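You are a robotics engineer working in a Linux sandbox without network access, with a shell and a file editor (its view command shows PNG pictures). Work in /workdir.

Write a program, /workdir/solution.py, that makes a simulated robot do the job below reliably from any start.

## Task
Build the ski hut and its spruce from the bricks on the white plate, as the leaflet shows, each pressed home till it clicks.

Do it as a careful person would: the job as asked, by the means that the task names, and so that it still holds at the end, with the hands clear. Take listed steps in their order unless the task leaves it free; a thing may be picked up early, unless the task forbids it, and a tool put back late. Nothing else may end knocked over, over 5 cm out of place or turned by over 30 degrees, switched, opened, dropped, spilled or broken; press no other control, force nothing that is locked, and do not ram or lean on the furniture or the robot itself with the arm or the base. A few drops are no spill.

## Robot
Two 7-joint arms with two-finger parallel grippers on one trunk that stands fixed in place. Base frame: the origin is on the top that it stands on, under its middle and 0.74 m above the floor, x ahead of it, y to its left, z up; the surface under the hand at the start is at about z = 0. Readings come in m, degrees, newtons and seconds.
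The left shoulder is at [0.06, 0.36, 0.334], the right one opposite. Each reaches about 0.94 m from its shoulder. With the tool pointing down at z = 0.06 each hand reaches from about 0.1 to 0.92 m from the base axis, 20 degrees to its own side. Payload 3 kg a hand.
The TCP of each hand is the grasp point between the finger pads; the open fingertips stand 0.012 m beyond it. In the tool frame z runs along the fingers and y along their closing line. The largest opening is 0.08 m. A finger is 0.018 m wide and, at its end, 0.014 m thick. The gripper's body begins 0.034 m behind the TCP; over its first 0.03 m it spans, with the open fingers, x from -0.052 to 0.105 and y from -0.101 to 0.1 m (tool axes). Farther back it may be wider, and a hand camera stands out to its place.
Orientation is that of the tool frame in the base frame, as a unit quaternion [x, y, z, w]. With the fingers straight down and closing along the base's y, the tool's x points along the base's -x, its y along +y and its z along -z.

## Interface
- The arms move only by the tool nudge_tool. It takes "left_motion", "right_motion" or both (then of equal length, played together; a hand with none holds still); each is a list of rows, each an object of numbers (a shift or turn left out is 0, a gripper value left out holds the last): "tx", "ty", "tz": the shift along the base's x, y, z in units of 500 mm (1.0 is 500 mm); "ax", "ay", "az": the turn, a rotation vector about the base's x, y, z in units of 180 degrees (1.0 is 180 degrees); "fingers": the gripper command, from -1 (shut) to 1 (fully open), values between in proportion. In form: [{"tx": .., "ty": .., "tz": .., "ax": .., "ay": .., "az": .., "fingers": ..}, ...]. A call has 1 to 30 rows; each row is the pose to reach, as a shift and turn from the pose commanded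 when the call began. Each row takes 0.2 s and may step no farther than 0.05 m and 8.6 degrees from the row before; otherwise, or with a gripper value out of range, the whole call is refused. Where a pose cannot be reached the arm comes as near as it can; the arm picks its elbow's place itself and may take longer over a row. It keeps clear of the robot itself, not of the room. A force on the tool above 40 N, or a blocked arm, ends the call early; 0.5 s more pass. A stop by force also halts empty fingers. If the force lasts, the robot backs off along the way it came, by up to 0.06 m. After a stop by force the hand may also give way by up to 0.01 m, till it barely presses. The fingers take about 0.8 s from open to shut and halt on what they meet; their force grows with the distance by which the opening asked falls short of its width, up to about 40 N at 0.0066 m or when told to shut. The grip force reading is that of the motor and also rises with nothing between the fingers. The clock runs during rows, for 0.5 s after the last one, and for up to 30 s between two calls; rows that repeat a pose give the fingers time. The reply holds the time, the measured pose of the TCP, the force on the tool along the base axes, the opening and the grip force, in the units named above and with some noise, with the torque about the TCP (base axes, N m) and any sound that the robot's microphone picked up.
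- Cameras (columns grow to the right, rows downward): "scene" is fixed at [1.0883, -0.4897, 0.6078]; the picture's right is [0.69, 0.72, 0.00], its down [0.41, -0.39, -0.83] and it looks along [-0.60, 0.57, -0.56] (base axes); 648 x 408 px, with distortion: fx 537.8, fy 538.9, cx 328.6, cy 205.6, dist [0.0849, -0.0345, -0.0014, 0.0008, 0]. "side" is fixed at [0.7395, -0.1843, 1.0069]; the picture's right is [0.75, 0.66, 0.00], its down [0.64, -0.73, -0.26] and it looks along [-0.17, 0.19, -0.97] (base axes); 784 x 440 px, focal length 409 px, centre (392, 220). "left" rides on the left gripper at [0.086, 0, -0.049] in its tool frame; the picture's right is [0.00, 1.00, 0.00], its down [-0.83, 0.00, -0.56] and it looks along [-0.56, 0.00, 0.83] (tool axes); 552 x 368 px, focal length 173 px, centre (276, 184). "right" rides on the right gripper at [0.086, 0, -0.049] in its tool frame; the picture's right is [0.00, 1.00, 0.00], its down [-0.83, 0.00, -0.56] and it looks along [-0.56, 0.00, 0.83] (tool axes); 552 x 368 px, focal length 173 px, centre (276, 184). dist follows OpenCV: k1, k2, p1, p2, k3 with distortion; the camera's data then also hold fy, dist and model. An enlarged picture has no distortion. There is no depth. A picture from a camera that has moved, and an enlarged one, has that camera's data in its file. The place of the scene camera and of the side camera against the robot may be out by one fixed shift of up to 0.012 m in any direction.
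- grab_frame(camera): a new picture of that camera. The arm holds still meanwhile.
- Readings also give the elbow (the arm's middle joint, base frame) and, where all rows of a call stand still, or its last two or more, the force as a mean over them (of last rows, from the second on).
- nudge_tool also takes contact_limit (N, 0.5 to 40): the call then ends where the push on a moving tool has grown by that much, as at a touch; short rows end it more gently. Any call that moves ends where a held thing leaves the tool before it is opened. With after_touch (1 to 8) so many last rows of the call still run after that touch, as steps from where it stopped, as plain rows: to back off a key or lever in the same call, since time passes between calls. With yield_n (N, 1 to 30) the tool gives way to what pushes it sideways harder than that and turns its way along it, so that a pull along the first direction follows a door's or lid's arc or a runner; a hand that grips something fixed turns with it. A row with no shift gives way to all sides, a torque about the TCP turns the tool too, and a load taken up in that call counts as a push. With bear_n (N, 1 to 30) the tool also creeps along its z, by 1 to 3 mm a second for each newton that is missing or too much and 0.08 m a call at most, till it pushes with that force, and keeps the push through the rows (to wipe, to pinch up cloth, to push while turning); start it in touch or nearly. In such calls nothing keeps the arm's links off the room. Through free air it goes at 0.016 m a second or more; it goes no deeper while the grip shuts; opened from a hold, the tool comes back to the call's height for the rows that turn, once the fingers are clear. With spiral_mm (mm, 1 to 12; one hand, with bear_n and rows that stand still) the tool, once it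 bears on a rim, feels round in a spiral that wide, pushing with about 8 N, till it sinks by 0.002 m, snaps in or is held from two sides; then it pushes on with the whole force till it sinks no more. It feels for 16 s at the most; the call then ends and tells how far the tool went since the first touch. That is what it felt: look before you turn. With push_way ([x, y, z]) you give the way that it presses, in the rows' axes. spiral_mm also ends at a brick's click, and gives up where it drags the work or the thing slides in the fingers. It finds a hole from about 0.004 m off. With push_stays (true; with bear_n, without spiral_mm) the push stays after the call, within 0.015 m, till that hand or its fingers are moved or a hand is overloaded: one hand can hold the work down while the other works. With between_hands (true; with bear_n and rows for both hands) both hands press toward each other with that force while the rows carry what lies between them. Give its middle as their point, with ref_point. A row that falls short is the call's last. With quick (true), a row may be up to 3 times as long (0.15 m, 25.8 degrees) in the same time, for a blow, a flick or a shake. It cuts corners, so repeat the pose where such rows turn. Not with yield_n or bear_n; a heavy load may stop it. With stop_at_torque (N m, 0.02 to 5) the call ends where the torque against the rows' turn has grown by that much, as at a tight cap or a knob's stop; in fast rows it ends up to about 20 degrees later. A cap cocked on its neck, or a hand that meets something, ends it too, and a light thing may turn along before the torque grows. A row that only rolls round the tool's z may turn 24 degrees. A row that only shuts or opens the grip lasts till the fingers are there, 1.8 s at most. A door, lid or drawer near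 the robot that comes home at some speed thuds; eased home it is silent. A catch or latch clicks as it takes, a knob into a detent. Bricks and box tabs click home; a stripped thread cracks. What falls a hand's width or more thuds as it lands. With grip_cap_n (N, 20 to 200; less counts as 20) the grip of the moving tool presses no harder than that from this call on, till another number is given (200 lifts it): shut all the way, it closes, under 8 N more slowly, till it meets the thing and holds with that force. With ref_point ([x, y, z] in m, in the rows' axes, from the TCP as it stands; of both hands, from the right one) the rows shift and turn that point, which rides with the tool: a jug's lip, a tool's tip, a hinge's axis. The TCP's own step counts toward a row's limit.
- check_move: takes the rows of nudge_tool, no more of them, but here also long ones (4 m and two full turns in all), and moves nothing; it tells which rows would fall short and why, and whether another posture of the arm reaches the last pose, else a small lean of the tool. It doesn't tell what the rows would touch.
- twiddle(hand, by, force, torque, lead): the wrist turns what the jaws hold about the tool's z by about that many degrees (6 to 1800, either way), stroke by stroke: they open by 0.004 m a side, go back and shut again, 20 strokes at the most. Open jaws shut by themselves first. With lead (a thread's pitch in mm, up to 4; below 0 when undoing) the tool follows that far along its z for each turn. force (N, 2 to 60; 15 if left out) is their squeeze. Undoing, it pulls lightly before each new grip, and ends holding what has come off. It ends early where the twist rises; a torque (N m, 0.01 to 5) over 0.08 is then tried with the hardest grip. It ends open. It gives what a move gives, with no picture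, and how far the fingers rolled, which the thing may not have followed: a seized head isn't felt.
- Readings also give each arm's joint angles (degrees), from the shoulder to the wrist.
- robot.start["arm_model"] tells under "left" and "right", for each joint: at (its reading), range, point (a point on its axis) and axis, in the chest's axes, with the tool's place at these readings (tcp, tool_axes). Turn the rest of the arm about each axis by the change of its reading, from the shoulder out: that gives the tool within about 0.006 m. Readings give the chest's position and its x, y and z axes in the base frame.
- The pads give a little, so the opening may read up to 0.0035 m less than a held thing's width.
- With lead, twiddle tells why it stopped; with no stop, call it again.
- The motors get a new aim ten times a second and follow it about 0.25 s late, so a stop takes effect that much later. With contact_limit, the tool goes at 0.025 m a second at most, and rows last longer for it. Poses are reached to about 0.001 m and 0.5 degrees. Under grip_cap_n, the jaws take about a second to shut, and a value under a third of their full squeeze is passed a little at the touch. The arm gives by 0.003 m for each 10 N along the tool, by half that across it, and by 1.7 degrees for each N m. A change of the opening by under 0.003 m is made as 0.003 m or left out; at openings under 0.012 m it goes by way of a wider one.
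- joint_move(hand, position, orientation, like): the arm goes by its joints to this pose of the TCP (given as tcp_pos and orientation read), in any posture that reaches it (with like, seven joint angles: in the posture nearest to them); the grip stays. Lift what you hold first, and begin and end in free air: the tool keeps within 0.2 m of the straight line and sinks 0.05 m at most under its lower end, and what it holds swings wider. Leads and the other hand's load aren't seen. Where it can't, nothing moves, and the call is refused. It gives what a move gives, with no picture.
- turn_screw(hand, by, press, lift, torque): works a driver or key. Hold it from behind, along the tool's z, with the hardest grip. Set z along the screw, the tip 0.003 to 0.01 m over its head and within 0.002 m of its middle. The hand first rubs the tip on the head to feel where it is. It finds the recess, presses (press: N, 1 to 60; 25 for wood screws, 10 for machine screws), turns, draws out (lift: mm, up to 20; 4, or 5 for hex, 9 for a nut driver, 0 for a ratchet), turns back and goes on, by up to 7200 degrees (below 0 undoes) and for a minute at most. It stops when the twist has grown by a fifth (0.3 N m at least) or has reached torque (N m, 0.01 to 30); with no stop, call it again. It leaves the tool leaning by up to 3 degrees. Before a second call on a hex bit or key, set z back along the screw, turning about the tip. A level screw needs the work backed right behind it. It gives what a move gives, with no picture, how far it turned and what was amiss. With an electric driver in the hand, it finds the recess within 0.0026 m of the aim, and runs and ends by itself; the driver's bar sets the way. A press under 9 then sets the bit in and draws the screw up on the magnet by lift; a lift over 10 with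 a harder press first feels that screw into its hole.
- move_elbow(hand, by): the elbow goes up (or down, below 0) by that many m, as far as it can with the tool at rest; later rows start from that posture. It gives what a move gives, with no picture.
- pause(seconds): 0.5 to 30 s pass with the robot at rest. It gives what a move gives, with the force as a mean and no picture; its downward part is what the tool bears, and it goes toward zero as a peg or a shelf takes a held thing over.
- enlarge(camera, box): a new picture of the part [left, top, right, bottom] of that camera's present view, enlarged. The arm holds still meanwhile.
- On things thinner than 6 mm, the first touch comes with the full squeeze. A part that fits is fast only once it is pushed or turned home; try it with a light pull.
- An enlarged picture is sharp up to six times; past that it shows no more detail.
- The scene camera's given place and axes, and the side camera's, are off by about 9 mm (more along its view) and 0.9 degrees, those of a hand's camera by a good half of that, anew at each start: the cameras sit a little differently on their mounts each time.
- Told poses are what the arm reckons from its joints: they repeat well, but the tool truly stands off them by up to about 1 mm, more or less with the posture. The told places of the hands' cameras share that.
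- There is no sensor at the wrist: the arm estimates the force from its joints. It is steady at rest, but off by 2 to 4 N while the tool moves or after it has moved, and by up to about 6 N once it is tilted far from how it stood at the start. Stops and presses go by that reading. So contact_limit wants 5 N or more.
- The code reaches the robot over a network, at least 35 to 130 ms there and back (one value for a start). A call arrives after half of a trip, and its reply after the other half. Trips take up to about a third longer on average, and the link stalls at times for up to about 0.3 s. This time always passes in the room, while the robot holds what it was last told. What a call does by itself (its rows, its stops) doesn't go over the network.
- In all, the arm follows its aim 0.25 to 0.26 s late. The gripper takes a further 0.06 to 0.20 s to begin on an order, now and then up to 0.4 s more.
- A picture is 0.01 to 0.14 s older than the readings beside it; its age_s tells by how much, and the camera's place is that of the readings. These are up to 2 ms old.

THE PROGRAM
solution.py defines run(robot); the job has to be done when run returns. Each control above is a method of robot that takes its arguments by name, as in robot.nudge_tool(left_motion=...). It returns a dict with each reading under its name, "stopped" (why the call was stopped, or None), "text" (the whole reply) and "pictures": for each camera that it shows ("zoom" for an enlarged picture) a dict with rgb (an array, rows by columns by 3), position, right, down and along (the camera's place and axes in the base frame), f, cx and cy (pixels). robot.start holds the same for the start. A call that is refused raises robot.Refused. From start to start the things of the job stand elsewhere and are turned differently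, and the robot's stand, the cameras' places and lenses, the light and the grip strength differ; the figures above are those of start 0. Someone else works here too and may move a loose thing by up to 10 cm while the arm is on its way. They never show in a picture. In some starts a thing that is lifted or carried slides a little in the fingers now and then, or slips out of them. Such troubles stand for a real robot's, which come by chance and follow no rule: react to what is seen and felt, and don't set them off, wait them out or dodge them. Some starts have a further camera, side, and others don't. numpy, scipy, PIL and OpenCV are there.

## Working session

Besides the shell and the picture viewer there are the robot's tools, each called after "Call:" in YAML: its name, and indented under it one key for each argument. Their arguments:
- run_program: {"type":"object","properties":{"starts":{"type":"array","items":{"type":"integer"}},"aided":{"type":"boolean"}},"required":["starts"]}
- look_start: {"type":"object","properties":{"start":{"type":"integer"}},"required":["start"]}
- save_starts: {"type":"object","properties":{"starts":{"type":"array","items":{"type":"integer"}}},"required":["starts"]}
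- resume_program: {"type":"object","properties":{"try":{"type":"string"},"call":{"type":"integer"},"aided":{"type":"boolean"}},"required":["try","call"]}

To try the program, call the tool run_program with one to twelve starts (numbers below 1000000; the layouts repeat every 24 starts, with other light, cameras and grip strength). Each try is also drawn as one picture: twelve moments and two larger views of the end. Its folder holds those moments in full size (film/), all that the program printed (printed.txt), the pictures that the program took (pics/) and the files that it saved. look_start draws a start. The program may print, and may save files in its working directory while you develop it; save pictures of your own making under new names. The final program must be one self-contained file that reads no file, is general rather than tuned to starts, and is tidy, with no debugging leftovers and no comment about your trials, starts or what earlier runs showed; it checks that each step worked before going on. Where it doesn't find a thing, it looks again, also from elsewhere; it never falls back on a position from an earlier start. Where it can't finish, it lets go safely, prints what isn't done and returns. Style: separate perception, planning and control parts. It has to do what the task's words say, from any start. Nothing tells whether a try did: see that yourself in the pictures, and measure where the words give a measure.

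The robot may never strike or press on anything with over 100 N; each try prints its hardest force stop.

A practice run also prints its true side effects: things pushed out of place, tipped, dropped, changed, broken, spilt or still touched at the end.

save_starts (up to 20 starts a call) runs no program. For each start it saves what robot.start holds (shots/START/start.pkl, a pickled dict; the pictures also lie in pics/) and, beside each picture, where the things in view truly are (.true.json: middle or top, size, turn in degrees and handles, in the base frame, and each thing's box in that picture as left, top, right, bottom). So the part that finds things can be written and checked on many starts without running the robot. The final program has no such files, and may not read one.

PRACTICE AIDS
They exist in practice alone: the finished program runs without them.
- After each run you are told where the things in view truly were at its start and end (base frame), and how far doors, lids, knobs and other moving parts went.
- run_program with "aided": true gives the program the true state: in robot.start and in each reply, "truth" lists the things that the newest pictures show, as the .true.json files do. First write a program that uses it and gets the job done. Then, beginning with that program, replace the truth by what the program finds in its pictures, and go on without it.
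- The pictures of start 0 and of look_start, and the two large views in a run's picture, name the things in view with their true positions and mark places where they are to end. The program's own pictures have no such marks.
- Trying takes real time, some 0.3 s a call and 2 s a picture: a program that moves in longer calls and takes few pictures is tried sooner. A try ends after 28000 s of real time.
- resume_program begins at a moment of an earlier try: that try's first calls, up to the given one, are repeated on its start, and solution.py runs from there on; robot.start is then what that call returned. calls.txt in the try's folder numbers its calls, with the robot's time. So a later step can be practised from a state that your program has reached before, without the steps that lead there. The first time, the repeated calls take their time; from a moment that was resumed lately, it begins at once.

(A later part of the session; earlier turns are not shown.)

```bash
cd /workdir && cat src/d_kin.py src/e_plan.py
```

```text
# ======================================================================================
# Planning: the arms' kinematics and their shape
# ======================================================================================

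TIP = 12 * MM               # how far the fingertips stand beyond the TCP
CAMERA_PLACE = (0.086, 0.0, -0.049)
HAND_BLOCKS = [             # the gripper's body, its front block and the camera, in the tool frame
    Box.between((-0.024, -0.102, -0.060), (0.024, 0.102, -0.035)),
    Box.between((-0.033, -0.104, -0.105), (0.033, 0.104, -0.060)),
    Box.between((-0.053, -0.018, -0.080), (-0.020, 0.018, -0.034)),
    Box.between((0.065, -0.024, -0.085), (0.106, 0.024, -0.034)),
    Box.between((0.020, -0.012, -0.105), (0.085, 0.012, -0.055)),
]


def finger_blocks(opening):
    """The two fingers' tips and shanks, in the tool frame."""
    blocks = []
    for mirror in (np.eye(4), pose(rotvec=(0, 0, math.pi))):
        inner = opening / 2
        blocks.append(Box.between((-0.009, inner, -0.010), (0.009, inner + 0.014, TIP), mirror))
        blocks.append(Box.between((-0.0105, inner + 0.006, -0.036), (0.0105, inner + 0.027, -0.008), mirror))
    return blocks


def surface_points(blocks, spacing):
    """Points on the faces of the blocks."""
    points = []
    for block in blocks:
        lattice = grid(*[np.linspace(-h, h, math.ceil(2 * h / spacing) + 1) for h in block.half])
        points.append(apply(block.pose, lattice[np.isclose(np.abs(lattice), block.half).any(1)]))
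    return np.concatenate(points)


HAND_POINTS = surface_points(HAND_BLOCKS, 0.018)


class Chain:
    """One arm's joints, from the model that the robot gives. All methods work on batches."""

    def __init__(self, model, chest):
        self.rest = np.radians(model["at"])
        self.low, self.high = np.radians(model["range"]).T
        self.points = apply(chest, model["point"])
        self.axes = unit(np.array(model["axis"]) @ chest[:3, :3].T)
        self.tool = np.eye(4)
        self.tool[:3, :3] = Rotation.from_matrix(np.array(model["tool_axes"]).T).as_matrix()
        self.tool[:3, 3] = model["tcp"]
        self.tool = chest @ self.tool
        self.shoulder = self.points[1]
        self.sense = np.sign(self.axes[0, 2])
        self.ball_link, self.ball_centre, self.ball_radius = self._balls()

    def _balls(self):
        """Balls that cover the links at the model's rest posture."""
        shoulder, upper, elbow, wrist, flange = self.points[[1, 2, 3, 4, 6]]
        fore = self.axes[4] * np.sign(self.axes[4] @ (wrist - elbow))
        root = wrist - fore * (fore @ (wrist - elbow))
        side = self.sense * self.axes[5]
        pod = self.tool[:3, :3] @ np.array([-1.0, -self.sense, 0.0]) / math.sqrt(2)
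        ahead = self.tool[:3, 2]
        balls = [(0, shoulder + s * self.axes[1], 0.062) for s in (-0.07, 0, 0.07)]
        balls += [(0, shoulder + s * self.axes[1] - (0, 0, 0.07), 0.056) for s in (-0.035, 0.035)]
        balls += [(1, shoulder + t * (upper - shoulder), 0.065) for t in (0.25, 0.45, 0.65, 0.85)]
        balls += [(2, elbow + s * self.axes[3], 0.062) for s in (-0.055, 0, 0.055)]
        balls += [(3, root + t * fore, 0.063) for t in (0.06, 0.12, 0.18)]
        balls += [(4, wrist - t * fore + s * side, r) for t, s, r in
                  ((0.16, 0.055, 0.045), (0.11, 0.08, 0.038), (0.06, 0.085, 0.042), (0, 0.08, 0.052))]
        balls += [(5, wrist + s * side, 0.056) for s in (-0.005, 0.03)]
        balls += [(5, flange - t * ahead, 0.052) for t in (0.15, 0.11, 0.07)]
        balls += [(6, flange - 0.025 * ahead + t * pod, r) for t, r in ((0, 0.048), (0.06, 0.036))]
        link, centre, radius = zip(*balls)
        return np.array(link), np.array(centre), np.array(radius)

    def _motions(self, joints):
        """How each link has moved from the rest posture: array of (batch, 7, 4, 4)."""
        turns = (np.atleast_2d(joints) - self.rest)[..., None] * self.axes
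        steps = np.zeros(turns.shape[:2] + (4, 4))
        steps[..., :3, :3] = Rotation.from_rotvec(turns.reshape(-1, 3)).as_matrix().reshape(-1, 7, 3, 3)
        steps[..., :3, 3] = self.points - np.einsum("njab,jb->nja", steps[..., :3, :3], self.points)
        steps[..., 3, 3] = 1
        for j in range(1, 7):
            steps[:, j] = steps[:, j - 1] @ steps[:, j]
        return steps

    def forward(self, joints):
        return self._motions(joints)[:, 6] @ self.tool

    def balls(self, joints):
        motions = self._motions(joints)[:, self.ball_link]
        return np.einsum("nkab,kb->nka", motions[..., :3, :3], self.ball_centre) + motions[..., :3, 3]

    def _guess(self, tools):
        """A posture with the arm in one upright plane and the hand turned about as wanted."""
        wrist = tools[:, :3, 3] - 0.207 * tools[:, :3, 2] - self.shoulder
        heading = np.arctan2(wrist[:, 1], wrist[:, 0])
        out = np.hypot(wrist[:, 0], wrist[:, 1]) - 0.088
        span = np.clip(np.hypot(out, wrist[:, 2]), 0.22, 0.70)
        upper, fore = 0.3266, 0.3928
        bend = np.arccos((span ** 2 - upper ** 2 - fore ** 2) / (2 * upper * fore)) + 26.8 * DEG
        lean = (np.arctan2(out, wrist[:, 2]) - 14.6 * DEG
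                - np.arccos((span ** 2 + upper ** 2 - fore ** 2) / (2 * span * upper)))
        turn = np.arctan2(-tools[:, 0, 1], tools[:, 1, 1])
        roll = self.sense * (heading - turn)
        middle = (self.low[6] + self.high[6]) / 2
        roll = (roll - middle + math.pi) % (2 * math.pi) - math.pi + middle
        zero = np.zeros(len(tools))
        return np.stack([self.sense * heading, lean, zero, bend, zero,
                         math.pi - lean - bend, roll], 1)

    def solve(self, tools, seed=None):
        """Joint angles for the tool poses, with the third joint at zero or as in `seed`, and which are sound."""
        tools = np.asarray(tools).reshape(-1, 4, 4)
        joints = self._guess(tools) if seed is None else np.broadcast_to(seed, (len(tools), 7)).copy()
        free = np.array([1, 1, 0, 1, 1, 1, 1])
        for _ in range(14):
            motions = self._motions(joints)
            now = motions[:, 6] @ self.tool
            error = np.hstack([tools[:, :3, 3] - now[:, :3, 3],
                               0.3 * rotvec_of(tools[:, :3, :3] @ now[:, :3, :3].transpose(0, 2, 1))])
            miss = np.linalg.norm(error, axis=1)
            if miss.max() < 0.05 * MM:
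                break
            axes = np.einsum("njab,jb->nja", motions[..., :3, :3], self.axes)
            points = np.einsum("njab,jb->nja", motions[..., :3, :3], self.points) + motions[..., :3, 3]
            slopes = np.concatenate([np.cross(axes, now[:, None, :3, 3] - points), 0.3 * axes], 2) * free[:, None]
            normal = slopes.transpose(0, 2, 1) @ slopes + 2e-5 * np.eye(6)
            step = (slopes @ np.linalg.solve(normal, error[..., None]))[..., 0]
            joints += step / np.maximum(1, np.abs(step).max(1, keepdims=True) / 0.35)
            joints[:, 3] = np.maximum(joints[:, 3], 30 * DEG)
        margin = 5 * DEG
        inside = ((joints > self.low + margin) & (joints < self.high - margin)).all(1)
        return joints, inside & (miss < 0.5 * MM) & (joints[:, 3] > 36 * DEG)


def chest_pose(reading):
    chest = np.eye(4)
    chest[:3, :3] = np.array(reading["chest axes"]).T
    chest[:3, 3] = reading["chest position"]
    return chest


# ======================================================================================
# Planning: clearance and paths
# ======================================================================================

ROW_SHIFT, ROW_TURN = 0.04, 7.5 * DEG       # the longest step of one row
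TRAVEL_HEIGHTS = (0.07, 0.11, 0.16, 0.24, 0.34)
SQUEEZE = 3 * MM                            # how much of the safety margins may be given up in a tight place


def fixtures(chains):
    """The camera mast and the feet of the arms."""
    blocks = [Post.between((-0.062, -0.042, 0), (0.022, 0.042, 0.08)),
              Box.between((-0.13, -0.03, 0), (0.0, 0.03, 0.09)),
              Box.between((-0.11, -0.025, 0), (-0.01, 0.025, 1.2))]
    for chain in chains:
        foot = flat_pose(*chain.shoulder[:2], 0)
        blocks += [Box.between((-0.155, -0.096, 0), (0.0, 0.096, 0.025), foot),
                   Box.between((-0.155, -0.075, 0), (-0.01, 0.075, 0.14), foot)]
        blocks += [Post.between((-r, -r, 0), (r, r, top), foot) for r, top in ((0.072, 0.04), (0.066, 0.1), (0.059, 0.25))]
    return blocks


class Surroundings:
    """What one arm has to keep clear of: the table, big blocks, the other arm and bricks."""

    def __init__(self, chain, blocks, other_arm, bricks):
        self.chain, self.blocks, self.other_arm = chain, blocks, other_arm
        self.crowns = np.concatenate([np.zeros((0, 3))] + [apply(b.pose, b.shape.crown) for b in bricks])

    def room(self, tools, joints, opening, load=None):
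        """The least room beyond the safety margins at any of these poses; `load` is a brick in the tool frame."""
        chain, fingers = self.chain, finger_blocks(opening) + ([load.bulk] if load else [])
        tips = np.concatenate([block.corners() for block in fingers])
        body, tips = (np.einsum("nab,kb->nka", tools[:, :3, :3], p) + tools[:, None, :3, 3]
                      for p in (HAND_POINTS, tips))
        hand, balls = np.concatenate([body, tips], 1), chain.balls(joints)
        moving, own = chain.ball_link >= 2, chain.ball_link <= 1
        rooms = [math.inf if body[..., 2].min() > 5 * MM else -1]
        for block in self.blocks:
            if block.distance(tools[:, :3, 3]).min() < 0.2:
                rooms.append(block.distance(hand).min() - 7 * MM)
            rooms.append((block.distance(balls[:, moving]) - chain.ball_radius[moving]).min() - 5 * MM)
        rooms.append((apart(hand[:, ::5], balls[:, own]) - chain.ball_radius[own]).min() - 15 * MM)
        centres, radii = self.other_arm
        rooms.append((apart(hand[:, ::5], centres[None]) - radii).min() - 15 * MM)
        rooms.append((apart(balls, centres[None]) - radii - chain.ball_radius[:, None]).min() - 8 * MM)
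        for tool, low_body, low_tip in zip(tools, body[..., 2].min(1), tips[..., 2].min(1)):
            away = np.linalg.norm(self.crowns[:, :2] - tool[:2, 3], axis=1)
            for blocks, low, span, margin in ((HAND_BLOCKS, low_body, 0.17, 5 * MM), (fingers, low_tip, 0.09, 0.6 * MM)):
                points = self.crowns[(away < span) & (self.crowns[:, 2] > low - 0.02)]
                if len(points):
                    points = apply(invert(tool), points)
                    rooms += [block.distance(points).min() - margin for block in blocks]
        return min(rooms)

    def allows(self, tools, opening, load=None, spare=0.0, seed=None):
        """Whether the arm can follow these poses, one after the other, and keep clear."""
        if not len(tools):
            return True
        joints, sound = self.chain.solve(tools, seed)
        smooth = len(tools) < 2 or np.abs(np.diff(joints, axis=0)).max() < 30 * DEG
        return bool(sound.all() and smooth and self.room(np.array(tools), joints, opening, load) >= spare)

    def swing(self, start, end):
        """The glide between two poses that turns the hand the way round which its last joint allows."""
        (first, last), _ = self.chain.solve([start, end])
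        turn = self.chain.sense * ((last[0] - last[6]) - (first[0] - first[6]))
        return glide(start, end, turn + wrapped(heading_of(end) - heading_of(start) - turn))

    def route(self, start, end, opening, load=None, floor=0.0):
        """Legs of poses from `start` to `end`: up, across as low as may be, and down. None if there are none."""
        def clear(leg, spare):
            inner = [tool for tool in leg if min(np.linalg.norm((tool - other)[:2, 3]) for other in (start, end)) > 0.07]
            return self.allows(leg, opening, load, -SQUEEZE) and self.allows(inner, opening, load, spare)

        lowest = max(floor, (max if load else min)(start[2, 3], end[2, 3]))
        heights = [lowest] + [height for height in TRAVEL_HEIGHTS if height > lowest + 0.02]
        sidesteps = [(reach * math.cos(a), reach * math.sin(a), 0) for reach in (0.11, 0.22) for a in np.arange(8) * 45 * DEG]
        for height, detour in sorted(itertools.product(heights, (False, True)), key=lambda way: way[0] + 0.1 * way[1]):
            a, b = (raised(tool, max(0, height - tool[2, 3])) for tool in (start, end))
            up, down = glide(start, a), glide(b, end)
            if not (clear(up, 0) and clear(down, 0)):
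                continue
            vias = [shifted(tool, step) for tool in (a, b) for step in sidesteps] if detour else [a]
            for via in sorted(vias, key=lambda via: gap(a, via)[0] + gap(via, b)[0]):
                across = self.swing(a, via), self.swing(via, b)
                if all(clear(leg, 8 * MM) for leg in sorted(across, key=len)):
                    return [leg for leg in (up, *across, down) if leg]
        return None


def apart(points, others):
    return np.linalg.norm(points[:, :, None] - others[:, None], axis=-1)


def wrapped(angle):
    return (angle + math.pi) % (2 * math.pi) - math.pi


def tool_pose(position, heading, tilt=0.0, roll=0.0):
    """Fingers down, turned to `heading`; a tilt above zero lifts the camera's side of the hand."""
    return pose(position, (0, 0, heading)) @ pose(rotvec=(roll, tilt, 0)) @ FINGERS_DOWN


def heading_of(tool):
    return math.atan2(-tool[0, 1], tool[1, 1])


def glide(start, end, turn=None):
    """Poses a row apart from `start` (left out) to `end`, turning about the vertical by `turn`."""
    if max(gap(start, end)) < 1e-6:
        return []
    heading = heading_of(start)
    turn = wrapped(heading_of(end) - heading) if turn is None else turn
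    first, last = (rotvec_of(flat_pose(0, 0, -heading_of(tool)) @ tool @ invert(FINGERS_DOWN)) for tool in (start, end))
    shift = end[:3, 3] - start[:3, 3]
    count = math.ceil(max(np.linalg.norm(shift) / ROW_SHIFT, math.hypot(turn, np.linalg.norm(last - first)) / ROW_TURN))
    return [pose(start[:3, 3] + t * shift, (0, 0, heading + t * turn)) @ pose(rotvec=first + t * (last - first)) @ FINGERS_DOWN
            for t in np.arange(1, count + 1) / count]


# ======================================================================================
# Planning: grasps and transfers
# ======================================================================================

PICK_RISE, SEAT_RISE = 0.06, 0.032          # how far from a loose brick, and above a seat, the hand waits and looks
PICK_SLACK, RELEASE_SLACK = 0.014, 0.007    # how much wider than the brick the fingers open
WIDEST = 0.08
SHALLOW_DEPTH = 4.5 * MM
TILTS = np.array([0, 12, -12, 24, -22, 35]) * DEG


@dataclass(eq=False)
class Grasp:
    tool: np.ndarray        # the tool's pose in the brick's frame
    width: float
    cost: float
    hover: float = 0.0      # how far above its seat the brick must be let go; 0 if the grip can press it home
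    askew: bool = False     # the fingers aren't square to the brick, which shifts and turns as they shut

    def opening(self, slack):
        return min(WIDEST, self.width + slack)


def square_grasp(shape, degrees, tilt, low, offset, hover=0.0):
    """Fingers that close along the brick's y turned by `degrees`, with their lowest edge `low` above its foot."""
    tool = tool_pose((offset, 0, low + TIP * math.cos(tilt) + 0.009 * abs(math.sin(tilt))), degrees * DEG, tilt)
    tool = shifted(tool, -0.6 * TIP * tool[:3, 2] * (1, 1, 0))
    width = np.ptp(shape.corners @ tool[:3, 1])
    return Grasp(tool, width, 0.04 * abs(tilt) / DEG + 0.5 * (width > 0.05) + 0.7 * (shape is LONG and offset != 0), hover)


def square_grasps(shape):
    """Ways to hold an upright brick by two opposite walls, the plainest first."""
    grasps = []
    for degrees in range(0, 360, 30 if shape is ROUND else 180 if shape is SLOPE else 90):
        offsets = (-6 * MM,) if shape is SLOPE else (0, -0.014, 0.014) if shape is LONG and degrees % 180 == 0 else (0,)
        for offset in offsets:
            low = 1.5 * MM if shape is FLAT else STUD_HEIGHT + 3.5 * MM
            grasps += [square_grasp(shape, degrees, tilt, low, offset) for tilt in TILTS]
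            if shape is not FLAT:
                grasps.append(square_grasp(shape, degrees, 0, shape.height - SHALLOW_DEPTH, offset,
                                           hover=STUD_HEIGHT + SHALLOW_DEPTH + 1.0 * MM))
    return sorted(grasps, key=lambda grasp: grasp.cost)


def askew_grasp(shape, heading, tilt, roll, ahead, aside):
    """Any grip round the brick, as low as the table allows; None if the fingers wouldn't get hold of it."""
    tool, level = tool_pose((0, 0, 0), heading, tilt, roll), tool_pose((0, 0, 0), heading)
    middle = np.array([-4 * MM if shape is SLOPE else 0, 0, 0])
    tool[:3, 3] = middle + apply(level, (ahead, aside, 0)) - 0.6 * TIP * tool[:3, 2] * (1, 1, 0)
    width = 2 * np.abs((shape.corners - tool[:3, 3]) @ level[:3, 1]).max()
    tips = [apply(tool, block.corners())[:, 2].min() for block in finger_blocks(width + PICK_SLACK)[::2]]
    rise = max(1.5 * MM - min(tips), 6 * MM - apply(tool, HAND_POINTS)[:, 2].min())
    if width > WIDEST - 7 * MM or np.mean(tips) + rise > (2.5 * MM if shape is FLAT else 10 * MM):
        return None
    period = 180 if shape in (LONG, SLOPE) else 90
    off_square = 0 if shape is ROUND else abs((heading / DEG + period / 2) % period - period / 2)
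    cost = 1 + 0.02 * off_square + (0.02 * abs(tilt) + 0.1 * abs(roll)) / DEG + (0.1 * abs(ahead) + 0.03 * abs(aside)) / MM
    return Grasp(raised(tool, rise), width, cost, askew=True)


GRASPS = {shape: square_grasps(shape) for shape in SHAPES}
ASKEW_RANGE = np.array([(-180 * DEG, -25 * DEG, -7 * DEG, -8 * MM, -18 * MM), (180 * DEG, 50 * DEG, 7 * DEG, 8 * MM, 18 * MM)])


@dataclass
class Hold:
    """One arm with one grasp at one place."""
    side: str
    grasp: Grasp
    frame: np.ndarray       # the brick's pose there
    at_seat: bool = False
    room: float = -math.inf
    cost: float = math.inf

    @property
    def tool(self):
        return self.frame @ self.grasp.tool

    @property
    def entry(self):
        """Where the hand waits and looks before it goes in."""
        if self.at_seat:
            return raised(self.tool, SEAT_RISE + self.grasp.hover)
        return shifted(self.tool, PICK_RISE * unit((0, 0, 1) - self.tool[:3, 2]))

    def judged(self, around):
        """Works out the room and the cost; a hold that the arm can't get to keeps an endless cost."""
        chain, tool = around[self.side].chain, raised(self.tool, self.grasp.hover if self.at_seat else 0)
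        if np.linalg.norm((tool[:3, 3] - 0.207 * tool[:3, 2] - chain.shoulder)[:2]) > 0.81:
            return self
        tools = np.array([tool, (tool + self.entry) / 2, self.entry])
        joints, sound = chain.solve(tools)
        to_limit = np.minimum(joints - chain.low, chain.high - joints).min()
        if sound.all() and to_limit > 9 * DEG:
            self.room = around[self.side].room(tools, joints, self.grasp.opening(RELEASE_SLACK if self.at_seat else PICK_SLACK))
            if self.room > (0 if self.at_seat else -SQUEEZE if self.grasp.askew else 1.5 * MM):
                strain = max(0, 1 - to_limit / (30 * DEG)) + max(0, 1 - (joints[:, 3].min() - 36 * DEG) / (25 * DEG))
                self.cost = 0.5 * strain + 0.8 * max(0, 1 - self.room / (12 * MM))
        return self


def feasible(holds):
    return [hold for hold in holds if hold.cost < math.inf]


@dataclass
class Transfer:
    brick: Brick
    take: Hold
    put: Hold
    seat: Brick = None      # None where the brick is only set down on the table


class Planner:
    """Chooses the arm, the grasp and, where one grasp can't do it, a place to set the brick down between."""

    def __init__(self, site):
        self.site, self.random = site, np.random.default_rng(0)
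        self.failures = []      # holds that were tried in vain

    def bad_marks(self, hold):
        return sum(hold.side == other.side and np.all(np.less(gap(hold.tool, other.tool), (0.012, 10 * DEG)))
                   for other in self.failures)

    def seat_holds(self, seat, site):
        """The ways to bring a brick to its seat: with a grip that can press it home if there is one."""
        frame, screens, around = site.plate @ seat.pose, [brick.bulk for brick in site.assembly()], site.surroundings()
        top = apply(raised(frame, 8 * MM), seat.shape.crown)
        for shallow in (False, True):
            holds = feasible(Hold(side, grasp, frame, at_seat=True).judged(around)
                             for side in around for grasp in GRASPS[seat.shape] if bool(grasp.hover) == shallow)
            for hold in holds:
                hidden = np.any([screen.hides(apply(hold.tool, CAMERA_PLACE), top) for screen in screens], 0).mean()
                hold.cost += hold.grasp.cost + 3 * hidden + 0.3 * (hold.side != site.working) + self.bad_marks(hold)
            if holds:
                return sorted(holds, key=lambda hold: hold.cost)
        return []

    def direct(self, brick, puts, around):
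        """The ways to take the brick with one of the grasps that suit its seat, as (cost, take, put)."""
        ways = []
        for put in puts:
            if len(ways) > 3 and put.cost > min(way[0] for way in ways):
                break
            for take in feasible(Hold(put.side, put.grasp, frame).judged(around) for frame in brick.shape.alike(brick.pose)):
                distance, turn = gap(take.frame, put.frame)
                if self.bad_marks(take) < 2:
                    ways.append((put.cost + take.cost + distance + 0.1 * turn + self.bad_marks(take), take, put))
        return sorted(ways, key=lambda way: way[0])

    def passable(self, transfer, around):
        take, put = transfer.take, transfer.put
        load, around = transfer.brick.moved(invert(take.tool)), around[take.side]
        return (around.route(take.entry, put.entry, take.grasp.width, load) is not None and
                around.route(self.site.rest_pose(take.side), take.entry, take.grasp.opening(PICK_SLACK)) is not None)

    def awkward_holds(self, brick, around):
        """A search for any grip on a brick that can't be taken squarely."""
        def merit(hold):
            return min(hold.room, 12 * MM) - (1.5 * hold.grasp.cost + 5 * self.bad_marks(hold)) * MM

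        holds = []
        for side in around:
            tried, samples = [], self.random.uniform(*ASKEW_RANGE, (500, 5))
            for spread in (0.12, 0.08, 0.05, 0.03, 0):
                grasps = [askew_grasp(brick.shape, *sample) for sample in samples]
                tried += [(Hold(side, grasp, brick.pose).judged(around), sample) for grasp, sample in zip(grasps, samples) if grasp]
                tried = sorted((entry for entry in tried if entry[0].room > -1), key=lambda entry: -merit(entry[0]))[:12]
                samples = np.repeat([sample for _, sample in tried], 8, 0).reshape(-1, 5)
                samples += self.random.normal(size=samples.shape) * spread * np.ptp(ASKEW_RANGE, axis=0) * (0.25, 1, 2, 2, 2)
                samples[:, 1:] = samples[:, 1:].clip(*ASKEW_RANGE[:, 1:])
            holds += feasible(hold for hold, _ in tried)
        return sorted(holds, key=merit, reverse=True)

    def relay(self, brick, puts, around, askew):
        """A transfer to a free spot from which one of the `puts`, if there are any, can take the brick on."""
        if askew:
            takes = self.awkward_holds(brick, around)
        else:
            takes = feasible(Hold(side, grasp, brick.pose).judged(around)
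                             for side in around for grasp in GRASPS[brick.shape] if not grasp.hover)
            takes = sorted((take for take in takes if self.bad_marks(take) < 2),
                           key=lambda take: take.cost + take.grasp.cost + self.bad_marks(take))
        spots = self.site.free_spots(brick)
        detour = sum(weight * np.linalg.norm(spots - frame[:2, 3], axis=1) for weight, frame in ((1, brick.pose), (1.5, self.site.plate)))
        takes, tries = takes[:5], 0
        for spot, turn in itertools.product(spots[np.argsort(detour)][:60], np.array([0, 45, -45, 90, -90, 135, -135, 180]) * DEG):
            there = Brick(brick.shape, brick.colour, flat_pose(*spot, yaw_of(brick.pose) + turn))
            for take in takes:
                put = Hold(take.side, take.grasp, there.pose).judged(around)
                if put.cost < 0.4:
                    if not puts or any(onward.cost < 0.4 for _, onward, _ in self.direct(there, puts[:6], around)):
                        if self.passable(Transfer(brick, take, put), around):
                            return Transfer(brick, take, put)
                        takes = takes[1:] + takes[:1]
                        tries += 1
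                    break
            if tries > 8:
                break
        return None

    def way_to_set_down(self, side, tool, load):
        """A hold on the nearest free spot where the arm can leave the brick that it has, or None."""
        around, spots = self.site.surroundings(), self.site.free_spots()
        grasp = Grasp(invert(load.pose), np.ptp(apply(load.pose, load.shape.corners)[:, 1]), 0)
        spots = spots[np.argsort(np.linalg.norm(spots - tool[:2, 3], axis=1))]
        for spot, turn in itertools.product(spots, np.array([0, 45, -45, 90, -90]) * DEG):
            put = Hold(side, grasp, flat_pose(*spot, yaw_of(tool @ load.pose) + turn)).judged(around)
            if put.cost < 0.4 and not self.bad_marks(put) and around[side].route(tool, put.entry, grasp.width, load) is not None:
                return put
        return None

    def next_transfer(self, seats):
        """The next transfer that brings one of these seats nearer to being filled, or None."""
        site, options, relays = self.site, [], []
        for seat in seats:
            puts = self.seat_holds(seat, site)
            for brick in (brick for brick in site.loose if puts and brick.like(seat)):
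                around = site.surroundings(without=brick)
                options += [(cost, Transfer(brick, take, put, seat), around) for cost, take, put in self.direct(brick, puts, around)]
                relays.append((brick, puts, around))
        for _, transfer, around in sorted(options, key=lambda option: option[0])[:6]:
            if self.passable(transfer, around):
                return transfer
        return next(filter(None, (self.relay(*relay, askew) for askew in (False, True) for relay in relays)), None)

    def trouble_with(self, plate):
        """How hard the open seats would be to fill with the plate in this pose."""
        site, total = copy.copy(self.site), 0.0
        site.plate, site.loose, site.working = plate, [], None
        for seat in (seat for seat in SEATS if seat not in self.site.built):
            holds = self.seat_holds(seat, site)
            total += holds[0].cost + 3 * bool(holds[0].grasp.hover) if holds else 100
            site.built = site.built + [seat]
        return total
```

```bash
cd /workdir && cat src/f_site.py src/g_arm.py src/h_job.py
```

```text
# ======================================================================================
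# What is known about the site
# ======================================================================================

class Site:
    """The robot's picture of its table: the plate, the bricks on and off it, and what stands around."""

    def __init__(self, chains):
        self.chains = chains
        self.fixtures = fixtures(chains.values())
        self.furniture = []
        self.plate = None
        self.built = []         # the seats that are filled, in the plate's frame
        self.loose = []
        self.ground = []        # points where bricks were seen lying: the table is sound between them
        self.working = None     # the arm that is out over the table; the other one is parked

    def rest_pose(self, side):
        shoulder = self.chains[side].shoulder
        return tool_pose((0.40, shoulder[1] + math.copysign(0.12, shoulder[1]), 0.42), 0)

    def model(self):
        """The plate with what is built on it, in the plate's frame."""
        return [PLATE, *self.built]

    def assembly(self):
        return [] if self.plate is None else [brick.moved(self.plate) for brick in self.model()]

    def safe_height(self):
        """The height at which a hand with a brick passes over all that is built, wherever that stands."""
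        return max(brick.pose[2, 3] + brick.shape.height for brick in [*self.model(), *self.loose]) + 0.04

    def missing(self):
        """The open seats for which no loose brick is known."""
        spare, seats = list(self.loose), []
        for seat in (seat for seat in SEATS if seat not in self.built):
            brick = next((brick for brick in spare if brick.like(seat)), None)
            spare.remove(brick) if brick else seats.append(seat)
        return seats

    def note(self, brick):
        """Enters a brick that was just seen, in place of any that was thought to lie there."""
        self.loose = [other for other in self.loose if gap(other.pose, brick.pose)[0] > 0.024] + [brick]
        self.ground.append(brick.pose[:2, 3])

    def surroundings(self, without=None):
        """For each arm, what it has to keep clear of while the other one is parked."""
        bricks = self.assembly() + [brick for brick in self.loose if brick is not without]
        around = {}
        for side, other in itertools.permutations(self.chains):
            chain, rest = self.chains[other], self.rest_pose(other)
            hand = apply(rest, [(0, -0.06, -0.06), (0, 0.06, -0.06), (0.07, 0, -0.06), (0, 0, -0.02)])
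            balls = np.vstack([chain.balls(chain.solve(rest)[0])[0], hand]), np.append(chain.ball_radius, [0.06] * 4)
            around[side] = Surroundings(self.chains[side], self.fixtures + self.furniture, balls, bricks)
        return around

    def free_spots(self, without=None):
        """Places on the table, as (x, y), with room to set a brick down."""
        hull = cv2.convexHull(np.float32(self.ground))
        spots = grid(*[np.arange(low, high, 0.03) for low, high in zip(hull[:, 0].min(0), hull[:, 0].max(0))], [0.01])
        spots = spots[[cv2.pointPolygonTest(hull, (float(x), float(y)), False) >= 0 for x, y, _ in spots]]
        blocks = [brick.bulk for brick in self.assembly() + self.loose if brick is not without]
        for block in blocks + self.fixtures + self.furniture:
            spots = spots[block.distance(spots) > 0.055]
        return spots[:, :2]


# ======================================================================================
# Control: one arm, its fingers and its camera
# ======================================================================================

WRIGGLE = 3.5 * DEG         # a twist to and fro that lets a brick slide on the studs while the plate stays


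class Hindered(Exception):
    """A step didn't come out as planned."""


class Link:
    """The line to the robot; it keeps the newest readings and counts the clicks that are heard."""

    def __init__(self, robot):
        self.robot, self.reading, self.clicks = robot, robot.start, 0

    def call(self, control, **arguments):
        try:
            reply = getattr(self.robot, control)(**arguments)
        except self.robot.Refused as refusal:
            raise Hindered(f"{control} was refused: {refusal}") from refusal
        if "left_tcp_pos" in reply:
            self.reading = reply
        self.clicks += any(line.startswith("heard") and "click" in line for line in reply["text"].splitlines())
        return reply


class Arm:
    MOST_ROWS = 20

    def __init__(self, link, side):
        self.link, self.side = link, side
        self.chain = Chain(link.reading["arm_model"][side], chest_pose(link.reading))
        self.lens = link.reading["pictures"][side]
        self.mount = invert(self.tool) @ camera_pose(self.lens)
        self.correction = np.eye(4)         # from the camera's pose as told to its true one

    def read(self, name):
        return np.array(self.link.reading[f"{self.side}_{name}"], float)

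    @property
    def tool(self):
        return pose(self.read("tcp_pos"), Rotation.from_quat(self.read("orientation")).as_rotvec())

    @property
    def opening(self):
        return float(self.read("opening"))

    # ---- motion

    def send(self, steps, opening=None, **options):
        """Plays rows of (shift, rotation vector), each counted from the pose commanded so far."""
        rows = [dict(zip(("tx", "ty", "tz", "ax", "ay", "az"), np.append(np.divide(shift, 0.5), np.divide(turn, math.pi)).tolist()))
                for shift, turn in steps]
        if opening is not None:
            rows[0]["fingers"] = float(np.clip(2 * opening / WIDEST - 1, -1, 1))
        return self.link.call("nudge_tool", **{f"{self.side}_motion": rows}, **options)

    def follow(self, poses, opening=None, **options):
        """Moves through the poses; raises Hindered if the arm is stopped or falls short."""
        for first in range(0, len(poses), self.MOST_ROWS):
            start, part = self.tool, poses[first:first + self.MOST_ROWS]
            part = glide(start, part[0])[:-1] + part
            reply = self.send([(p[:3, 3] - start[:3, 3], rotvec_of(p @ invert(start))) for p in part], opening, **options)
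            if reply["stopped"]:
                raise Hindered(f"the {self.side} arm was stopped: {reply['stopped']}")
            distance, angle = gap(self.tool, part[-1])
            if distance > 6 * MM or angle > 3 * DEG:
                raise Hindered(f"the {self.side} arm fell short by {distance / MM:.0f} mm")

    def go(self, target, opening=None, **options):
        self.follow(glide(self.tool, target), opening, **options)

    def settle(self, target, offset, share):
        """Makes that share of a small move, by way of a pose `offset` from its end so that the joints come unstuck."""
        start = self.tool
        step = invert(start) @ target
        target = start @ pose(share * step[:3, 3], share * rotvec_of(step))
        via = shifted(target, offset) @ flat_pose(0, 0, 0.6 * DEG)
        self.send([(p[:3, 3] - start[:3, 3], rotvec_of(p @ invert(start))) for p in (via, via, target)])

    def press(self, free, limit, drag=None):
        """Pushes straight down, `free` of the way through air, till a click is heard or the force reaches `limit`.

        Once in touch, the tool wriggles aside and round by `drag` (x, y, angle). The push is taken off at the end.
        """
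        start, idle, clicks = self.tool, self.read("wrist_force")[2], self.link.clicks
        course, ordered, step = start, np.zeros((2, 3)), free + 2 * MM

        def beyond(frame):
            return np.array([self.tool[:3, 3] - frame[:3, 3], rotvec_of(self.tool @ invert(frame))])

        while self.link.clicks == clicks and self.read("wrist_force")[2] - idle < limit and -ordered[0, 2] < free + 0.024:
            move = -beyond(course)
            move[0, 2] = -step
            rows = [move / 2, move]
            if drag is not None and self.read("wrist_force")[2] - idle > 2.5:
                move, twist = np.array([(*drag[:2], 0), (0, 0, drag[2])]), np.array([(0, 0, 0), (0, 0, WRIGGLE)])
                rows = [move * (k + 1) / 24 + twist * (-1) ** (k // 2) * min(1, (23 - k) // 2 / 4) for k in range(24)]
                course, drag = shifted(start, move[0]) @ flat_pose(0, 0, -drag[2]), None
            if self.send(rows)["stopped"]:
                return
            ordered, step = ordered + move, 2 * MM
            say("press", np.round(ordered[0] * 1e3, 1), np.round(beyond(start)[0] * 1e3, 1), np.round(beyond(start)[1] / DEG, 1), self.read("wrist_force"))
        self.send([beyond(start) - ordered])

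    def set_fingers(self, opening):
        self.send([((0, 0, 0), (0, 0, 0))], opening)

    def right_elbow(self):
        """Brings the elbow back over the arm's plane, where the planner expects it."""
        (wanted,), _ = self.chain.solve(self.tool)
        if abs(self.read("joint angles")[2] * DEG - wanted[2]) > 25 * DEG:
            self.link.call("move_elbow", hand=self.side, by=0.2)

    # ---- camera

    def _view(self, picture):
        blocks = finger_blocks(self.opening) + HAND_BLOCKS[:1]
        return View.of(picture, self.correction, [block.moved(self.tool) for block in blocks])

    def look(self):
        return self._view(self.link.call("grab_frame", camera=self.side)["pictures"][self.side])

    def look_at(self, point, radius):
        """An enlarged view of what lies within `radius` of the point."""
        size = np.array(self.lens["rgb"].shape[1::-1])
        wide = View(self.lens["rgb"], self.tool @ self.mount @ self.correction, self.lens["f"], size / 2)
        pixels = wide.project(point + radius * np.vstack([np.eye(3), -np.eye(3)]) * (1, 1, 0.5))
        half = size / 2 * np.clip((np.ptp(pixels, axis=0) / size).max(), 1 / 6, 1)
        middle = np.clip((pixels.min(0) + pixels.max(0)) / 2, half, size - half)
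        box = np.rint([*(middle - half), *(middle + half)]).astype(int).tolist()
        return self._view(self.link.call("enlarge", camera=self.side, box=box)["pictures"]["zoom"])


# ======================================================================================
# Control: looking over the site
# ======================================================================================

LOOKOUT_HEIGHT = 0.38
LOOKOUTS = [(0.62, 0.06, -25), (0.25, 0.10, -90)]          # x, y and heading of the left hand; the right one mirrors them
MORE_LOOKOUTS = [(0.30, 0.22, 0), (0.66, 0.22, 40), (0.42, -0.12, -60), (0.50, 0.0, -150)]
UNCALIBRATED = np.array([1.0, 1.0, 8 * MM, 1.5 * DEG, 1.5 * DEG, 9.0])


class Crew:
    """The two arms at their site: one moves at a time, along planned routes."""

    def __init__(self, robot):
        self.link = Link(robot)
        self.arms = {side: Arm(self.link, side) for side in ("left", "right")}
        self.site = Site({side: arm.chain for side, arm in self.arms.items()})

    def get_ready(self):
        for side, arm in self.arms.items():
            arm.go(raised(arm.tool, self.site.rest_pose(side)[2, 3] - arm.tool[2, 3]), WIDEST)
            arm.go(self.site.rest_pose(side))

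    def park(self):
        side = self.site.working
        if side:
            self.travel(self.arms[side], self.site.rest_pose(side))
            self.site.working = None

    def use(self, side):
        if self.site.working != side:
            self.park()
            self.site.working = side
        return self.arms[side]

    def travel(self, arm, target, opening=None, load=None):
        around = self.site.surroundings()[arm.side]
        legs = around.route(arm.tool, target, opening or arm.opening, load, self.site.safe_height())
        if legs is None:
            raise Hindered(f"the {arm.side} arm has no clear way")
        for leg in legs:
            arm.follow(leg, opening)
        arm.right_elbow()


class Surveyor:
    """Fills in the site from the hand cameras."""

    def __init__(self, crew):
        self.crew, self.site = crew, crew.site
        self.sightings = {side: [] for side in crew.arms}

    def tour(self, lookouts, sides=None):
        """Brings a hand to each of the lookouts that it can reach, and yields its arm there."""
        for side in sides or sorted(self.crew.arms, key=lambda side: side != self.site.working):
            sense = 1 if side == "left" else -1
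            for x, y, heading in lookouts:
                arm = self.crew.use(side)
                try:
                    self.crew.travel(arm, tool_pose((x, sense * y, LOOKOUT_HEIGHT), sense * heading * DEG, 20 * DEG), WIDEST)
                except Hindered as trouble:
                    print(f"A lookout is passed over: {trouble}.")
                    continue
                yield arm

    def survey(self):
        """Finds the furniture and the plate, calibrates the cameras and then finds the bricks."""
        views = []
        for arm in self.tour(LOOKOUTS):
            views.append((arm, arm.look()))
            self.sight_plate(arm, views[-1][1])
        self.map_room([view for _, view in views])
        for arm in self.tour(MORE_LOOKOUTS) if self.site.plate is None else ():
            if self.sight_plate(arm, arm.look()):
                break
        if self.site.plate is None:
            raise Hindered("the white plate isn't found")
        for side in sorted(self.crew.arms, key=lambda side: side != self.site.working):
            self.calibrate_camera(self.crew.use(side))
            for arm in self.tour(LOOKOUTS, [side]):
                self.scan(arm)
        for arm, view in views:
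            view.camera = view.camera @ arm.correction
        self.map_room([view for _, view in views])

    def map_room(self, views):
        foot, score = find_leaflet(views)
        leaflet = leaflet_blocks(foot)
        self.site.furniture = leaflet + find_bins(views, leaflet + self.site.fixtures)
        self.site.ground += list(apply(foot, [(-0.2, 0, 0), (0.2, 0, 0)])[:, :2])
        self.site.ground += [chain.shoulder[:2] for chain in self.site.chains.values()]

    def sight_plate(self, arm, view):
        """Looks for the bare plate from afar and notes the sighting for the camera's calibration."""
        for guess in TableMap(view, self.site.fixtures).plate_guesses()[:3]:
            close = arm.look_at(guess[:3, 3], 0.1)
            fit = locate(close, [PLATE], guess, 0.012, 6 * DEG, freedom=UNCALIBRATED)
            if fit.quality > TRUSTED:
                self.note_plate(arm, close, fit)
                return True
        return False

    def note_plate(self, arm, view, fit):
        known = fit.pose if self.site.plate is None else self.site.plate
        frame = min(BASE.alike(fit.pose), key=lambda frame: gap(frame, known)[1])
        self.sightings[arm.side].append((view.camera @ invert(arm.correction), invert(view.camera) @ frame))
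        self.site.plate = flat_pose(*frame[:2, 3], yaw_of(frame))

    def calibration_poses(self, arm):
        """Four poses close over the plate, with the hand turned as differently as it can be."""
        around, options = self.site.surroundings()[arm.side], []
        outward = self.site.plate[:3, 3] - arm.chain.shoulder
        outward[2] = 0
        spot = self.site.plate[:3, 3] - unit(outward) * max(0, np.linalg.norm(outward) - 0.74)
        for turn in range(12):
            for height in (0.09, 0.14, 0.2):
                tool = tool_pose(spot + (0, 0, height), turn * 30 * DEG)
                tool = tool @ pose((0, 0.03 * (-1) ** turn, 0))
                if around.allows([tool], WIDEST, spare=0.015):
                    options.append((arm.chain.solve(tool)[0][0, 6], tool))
                    break
        options.sort(key=lambda option: option[0])
        return [options[k][1] for k in np.unique(np.linspace(0.5, len(options) - 1, 4).astype(int))] if options else []

    def calibrate_camera(self, arm):
        sightings = self.sightings[arm.side]
        for tool in self.calibration_poses(arm):
            if sightings:
                arm.correction, self.site.plate, misfit = calibrate(sightings, self.site.plate)
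            self.crew.travel(arm, tool, WIDEST)
            view = arm.look_at(self.site.plate[:3, 3], 0.085)
            fit = locate(view, [PLATE], self.site.plate, 0.012, 2 * DEG, freedom=UNCALIBRATED)
            if fit.quality > TRUSTED:
                self.note_plate(arm, view, fit)
        arm.correction, self.site.plate, misfit = calibrate(sightings, self.site.plate)

    def track_plate(self, arm):
        """Finds the plate with what is built on it, also if it was pushed away; tells whether it was found."""
        site = self.site
        view = arm.look_at(site.plate[:3, 3], 0.1)
        fit = locate(view, site.model(), site.plate, 6 * MM, 2 * DEG)
        if not is_sound(view, site.model(), fit):
            table = TableMap(arm.look(), site.fixtures + site.furniture)
            guesses = table.assembly_guesses(site.model(), site.plate)[:4]
            view = arm.look_at(guesses[0][:3, 3], 0.11)
            fit = max((locate(view, site.model(), guess, 0.018, 7 * DEG) for guess in guesses), key=lambda fit: fit.quality)
            if not is_sound(view, site.model(), fit):
                return False
        frames = [fit.pose] if site.built else BASE.alike(fit.pose)
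        site.plate = levelled(min(frames, key=lambda frame: gap(frame, site.plate)[1]))
        return True

    def review(self):
        """Looks the site over again, from as many places as it takes to find the plate and all the bricks."""
        found = False
        for arm in itertools.chain(self.look_over(self.site.working), self.tour(LOOKOUTS), self.tour(MORE_LOOKOUTS)):
            found = found or self.track_plate(arm)
            self.scan(arm)
            if found and not self.site.missing():
                return
        if not found:
            raise Hindered("the white plate isn't found")

    def look_over(self, side):
        """Lifts the working hand to where it sees far around, and yields its arm there."""
        if side:
            arm = self.crew.arms[side]
            around = self.site.surroundings()[side]
            for height in (0.3, 0.22, 0.15):
                if around.allows(glide(arm.tool, raised(arm.tool, height - arm.tool[2, 3])), WIDEST):
                    arm.go(raised(arm.tool, height - arm.tool[2, 3]), WIDEST)
                    yield arm
                    break

    def scan(self, arm, near=None):
        """Brings the list of loose bricks up to date with what this hand's camera sees."""
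        site = self.site
        table = TableMap(arm.look(), site.fixtures + site.furniture + site.assembly())
        site.loose = [brick for brick in site.loose if not table.is_bare(brick)]
        table.explain(site.loose)
        for spot in itertools.islice(table.spots(), 40):
            if not site.missing() and (near is None or math.dist(spot[:2], near[:2]) > 0.08):
                continue
            brick, _ = identify(arm.look_at(spot, 0.055), spot, site.assembly())
            if brick:
                site.note(brick)
                table.explain([brick])
```

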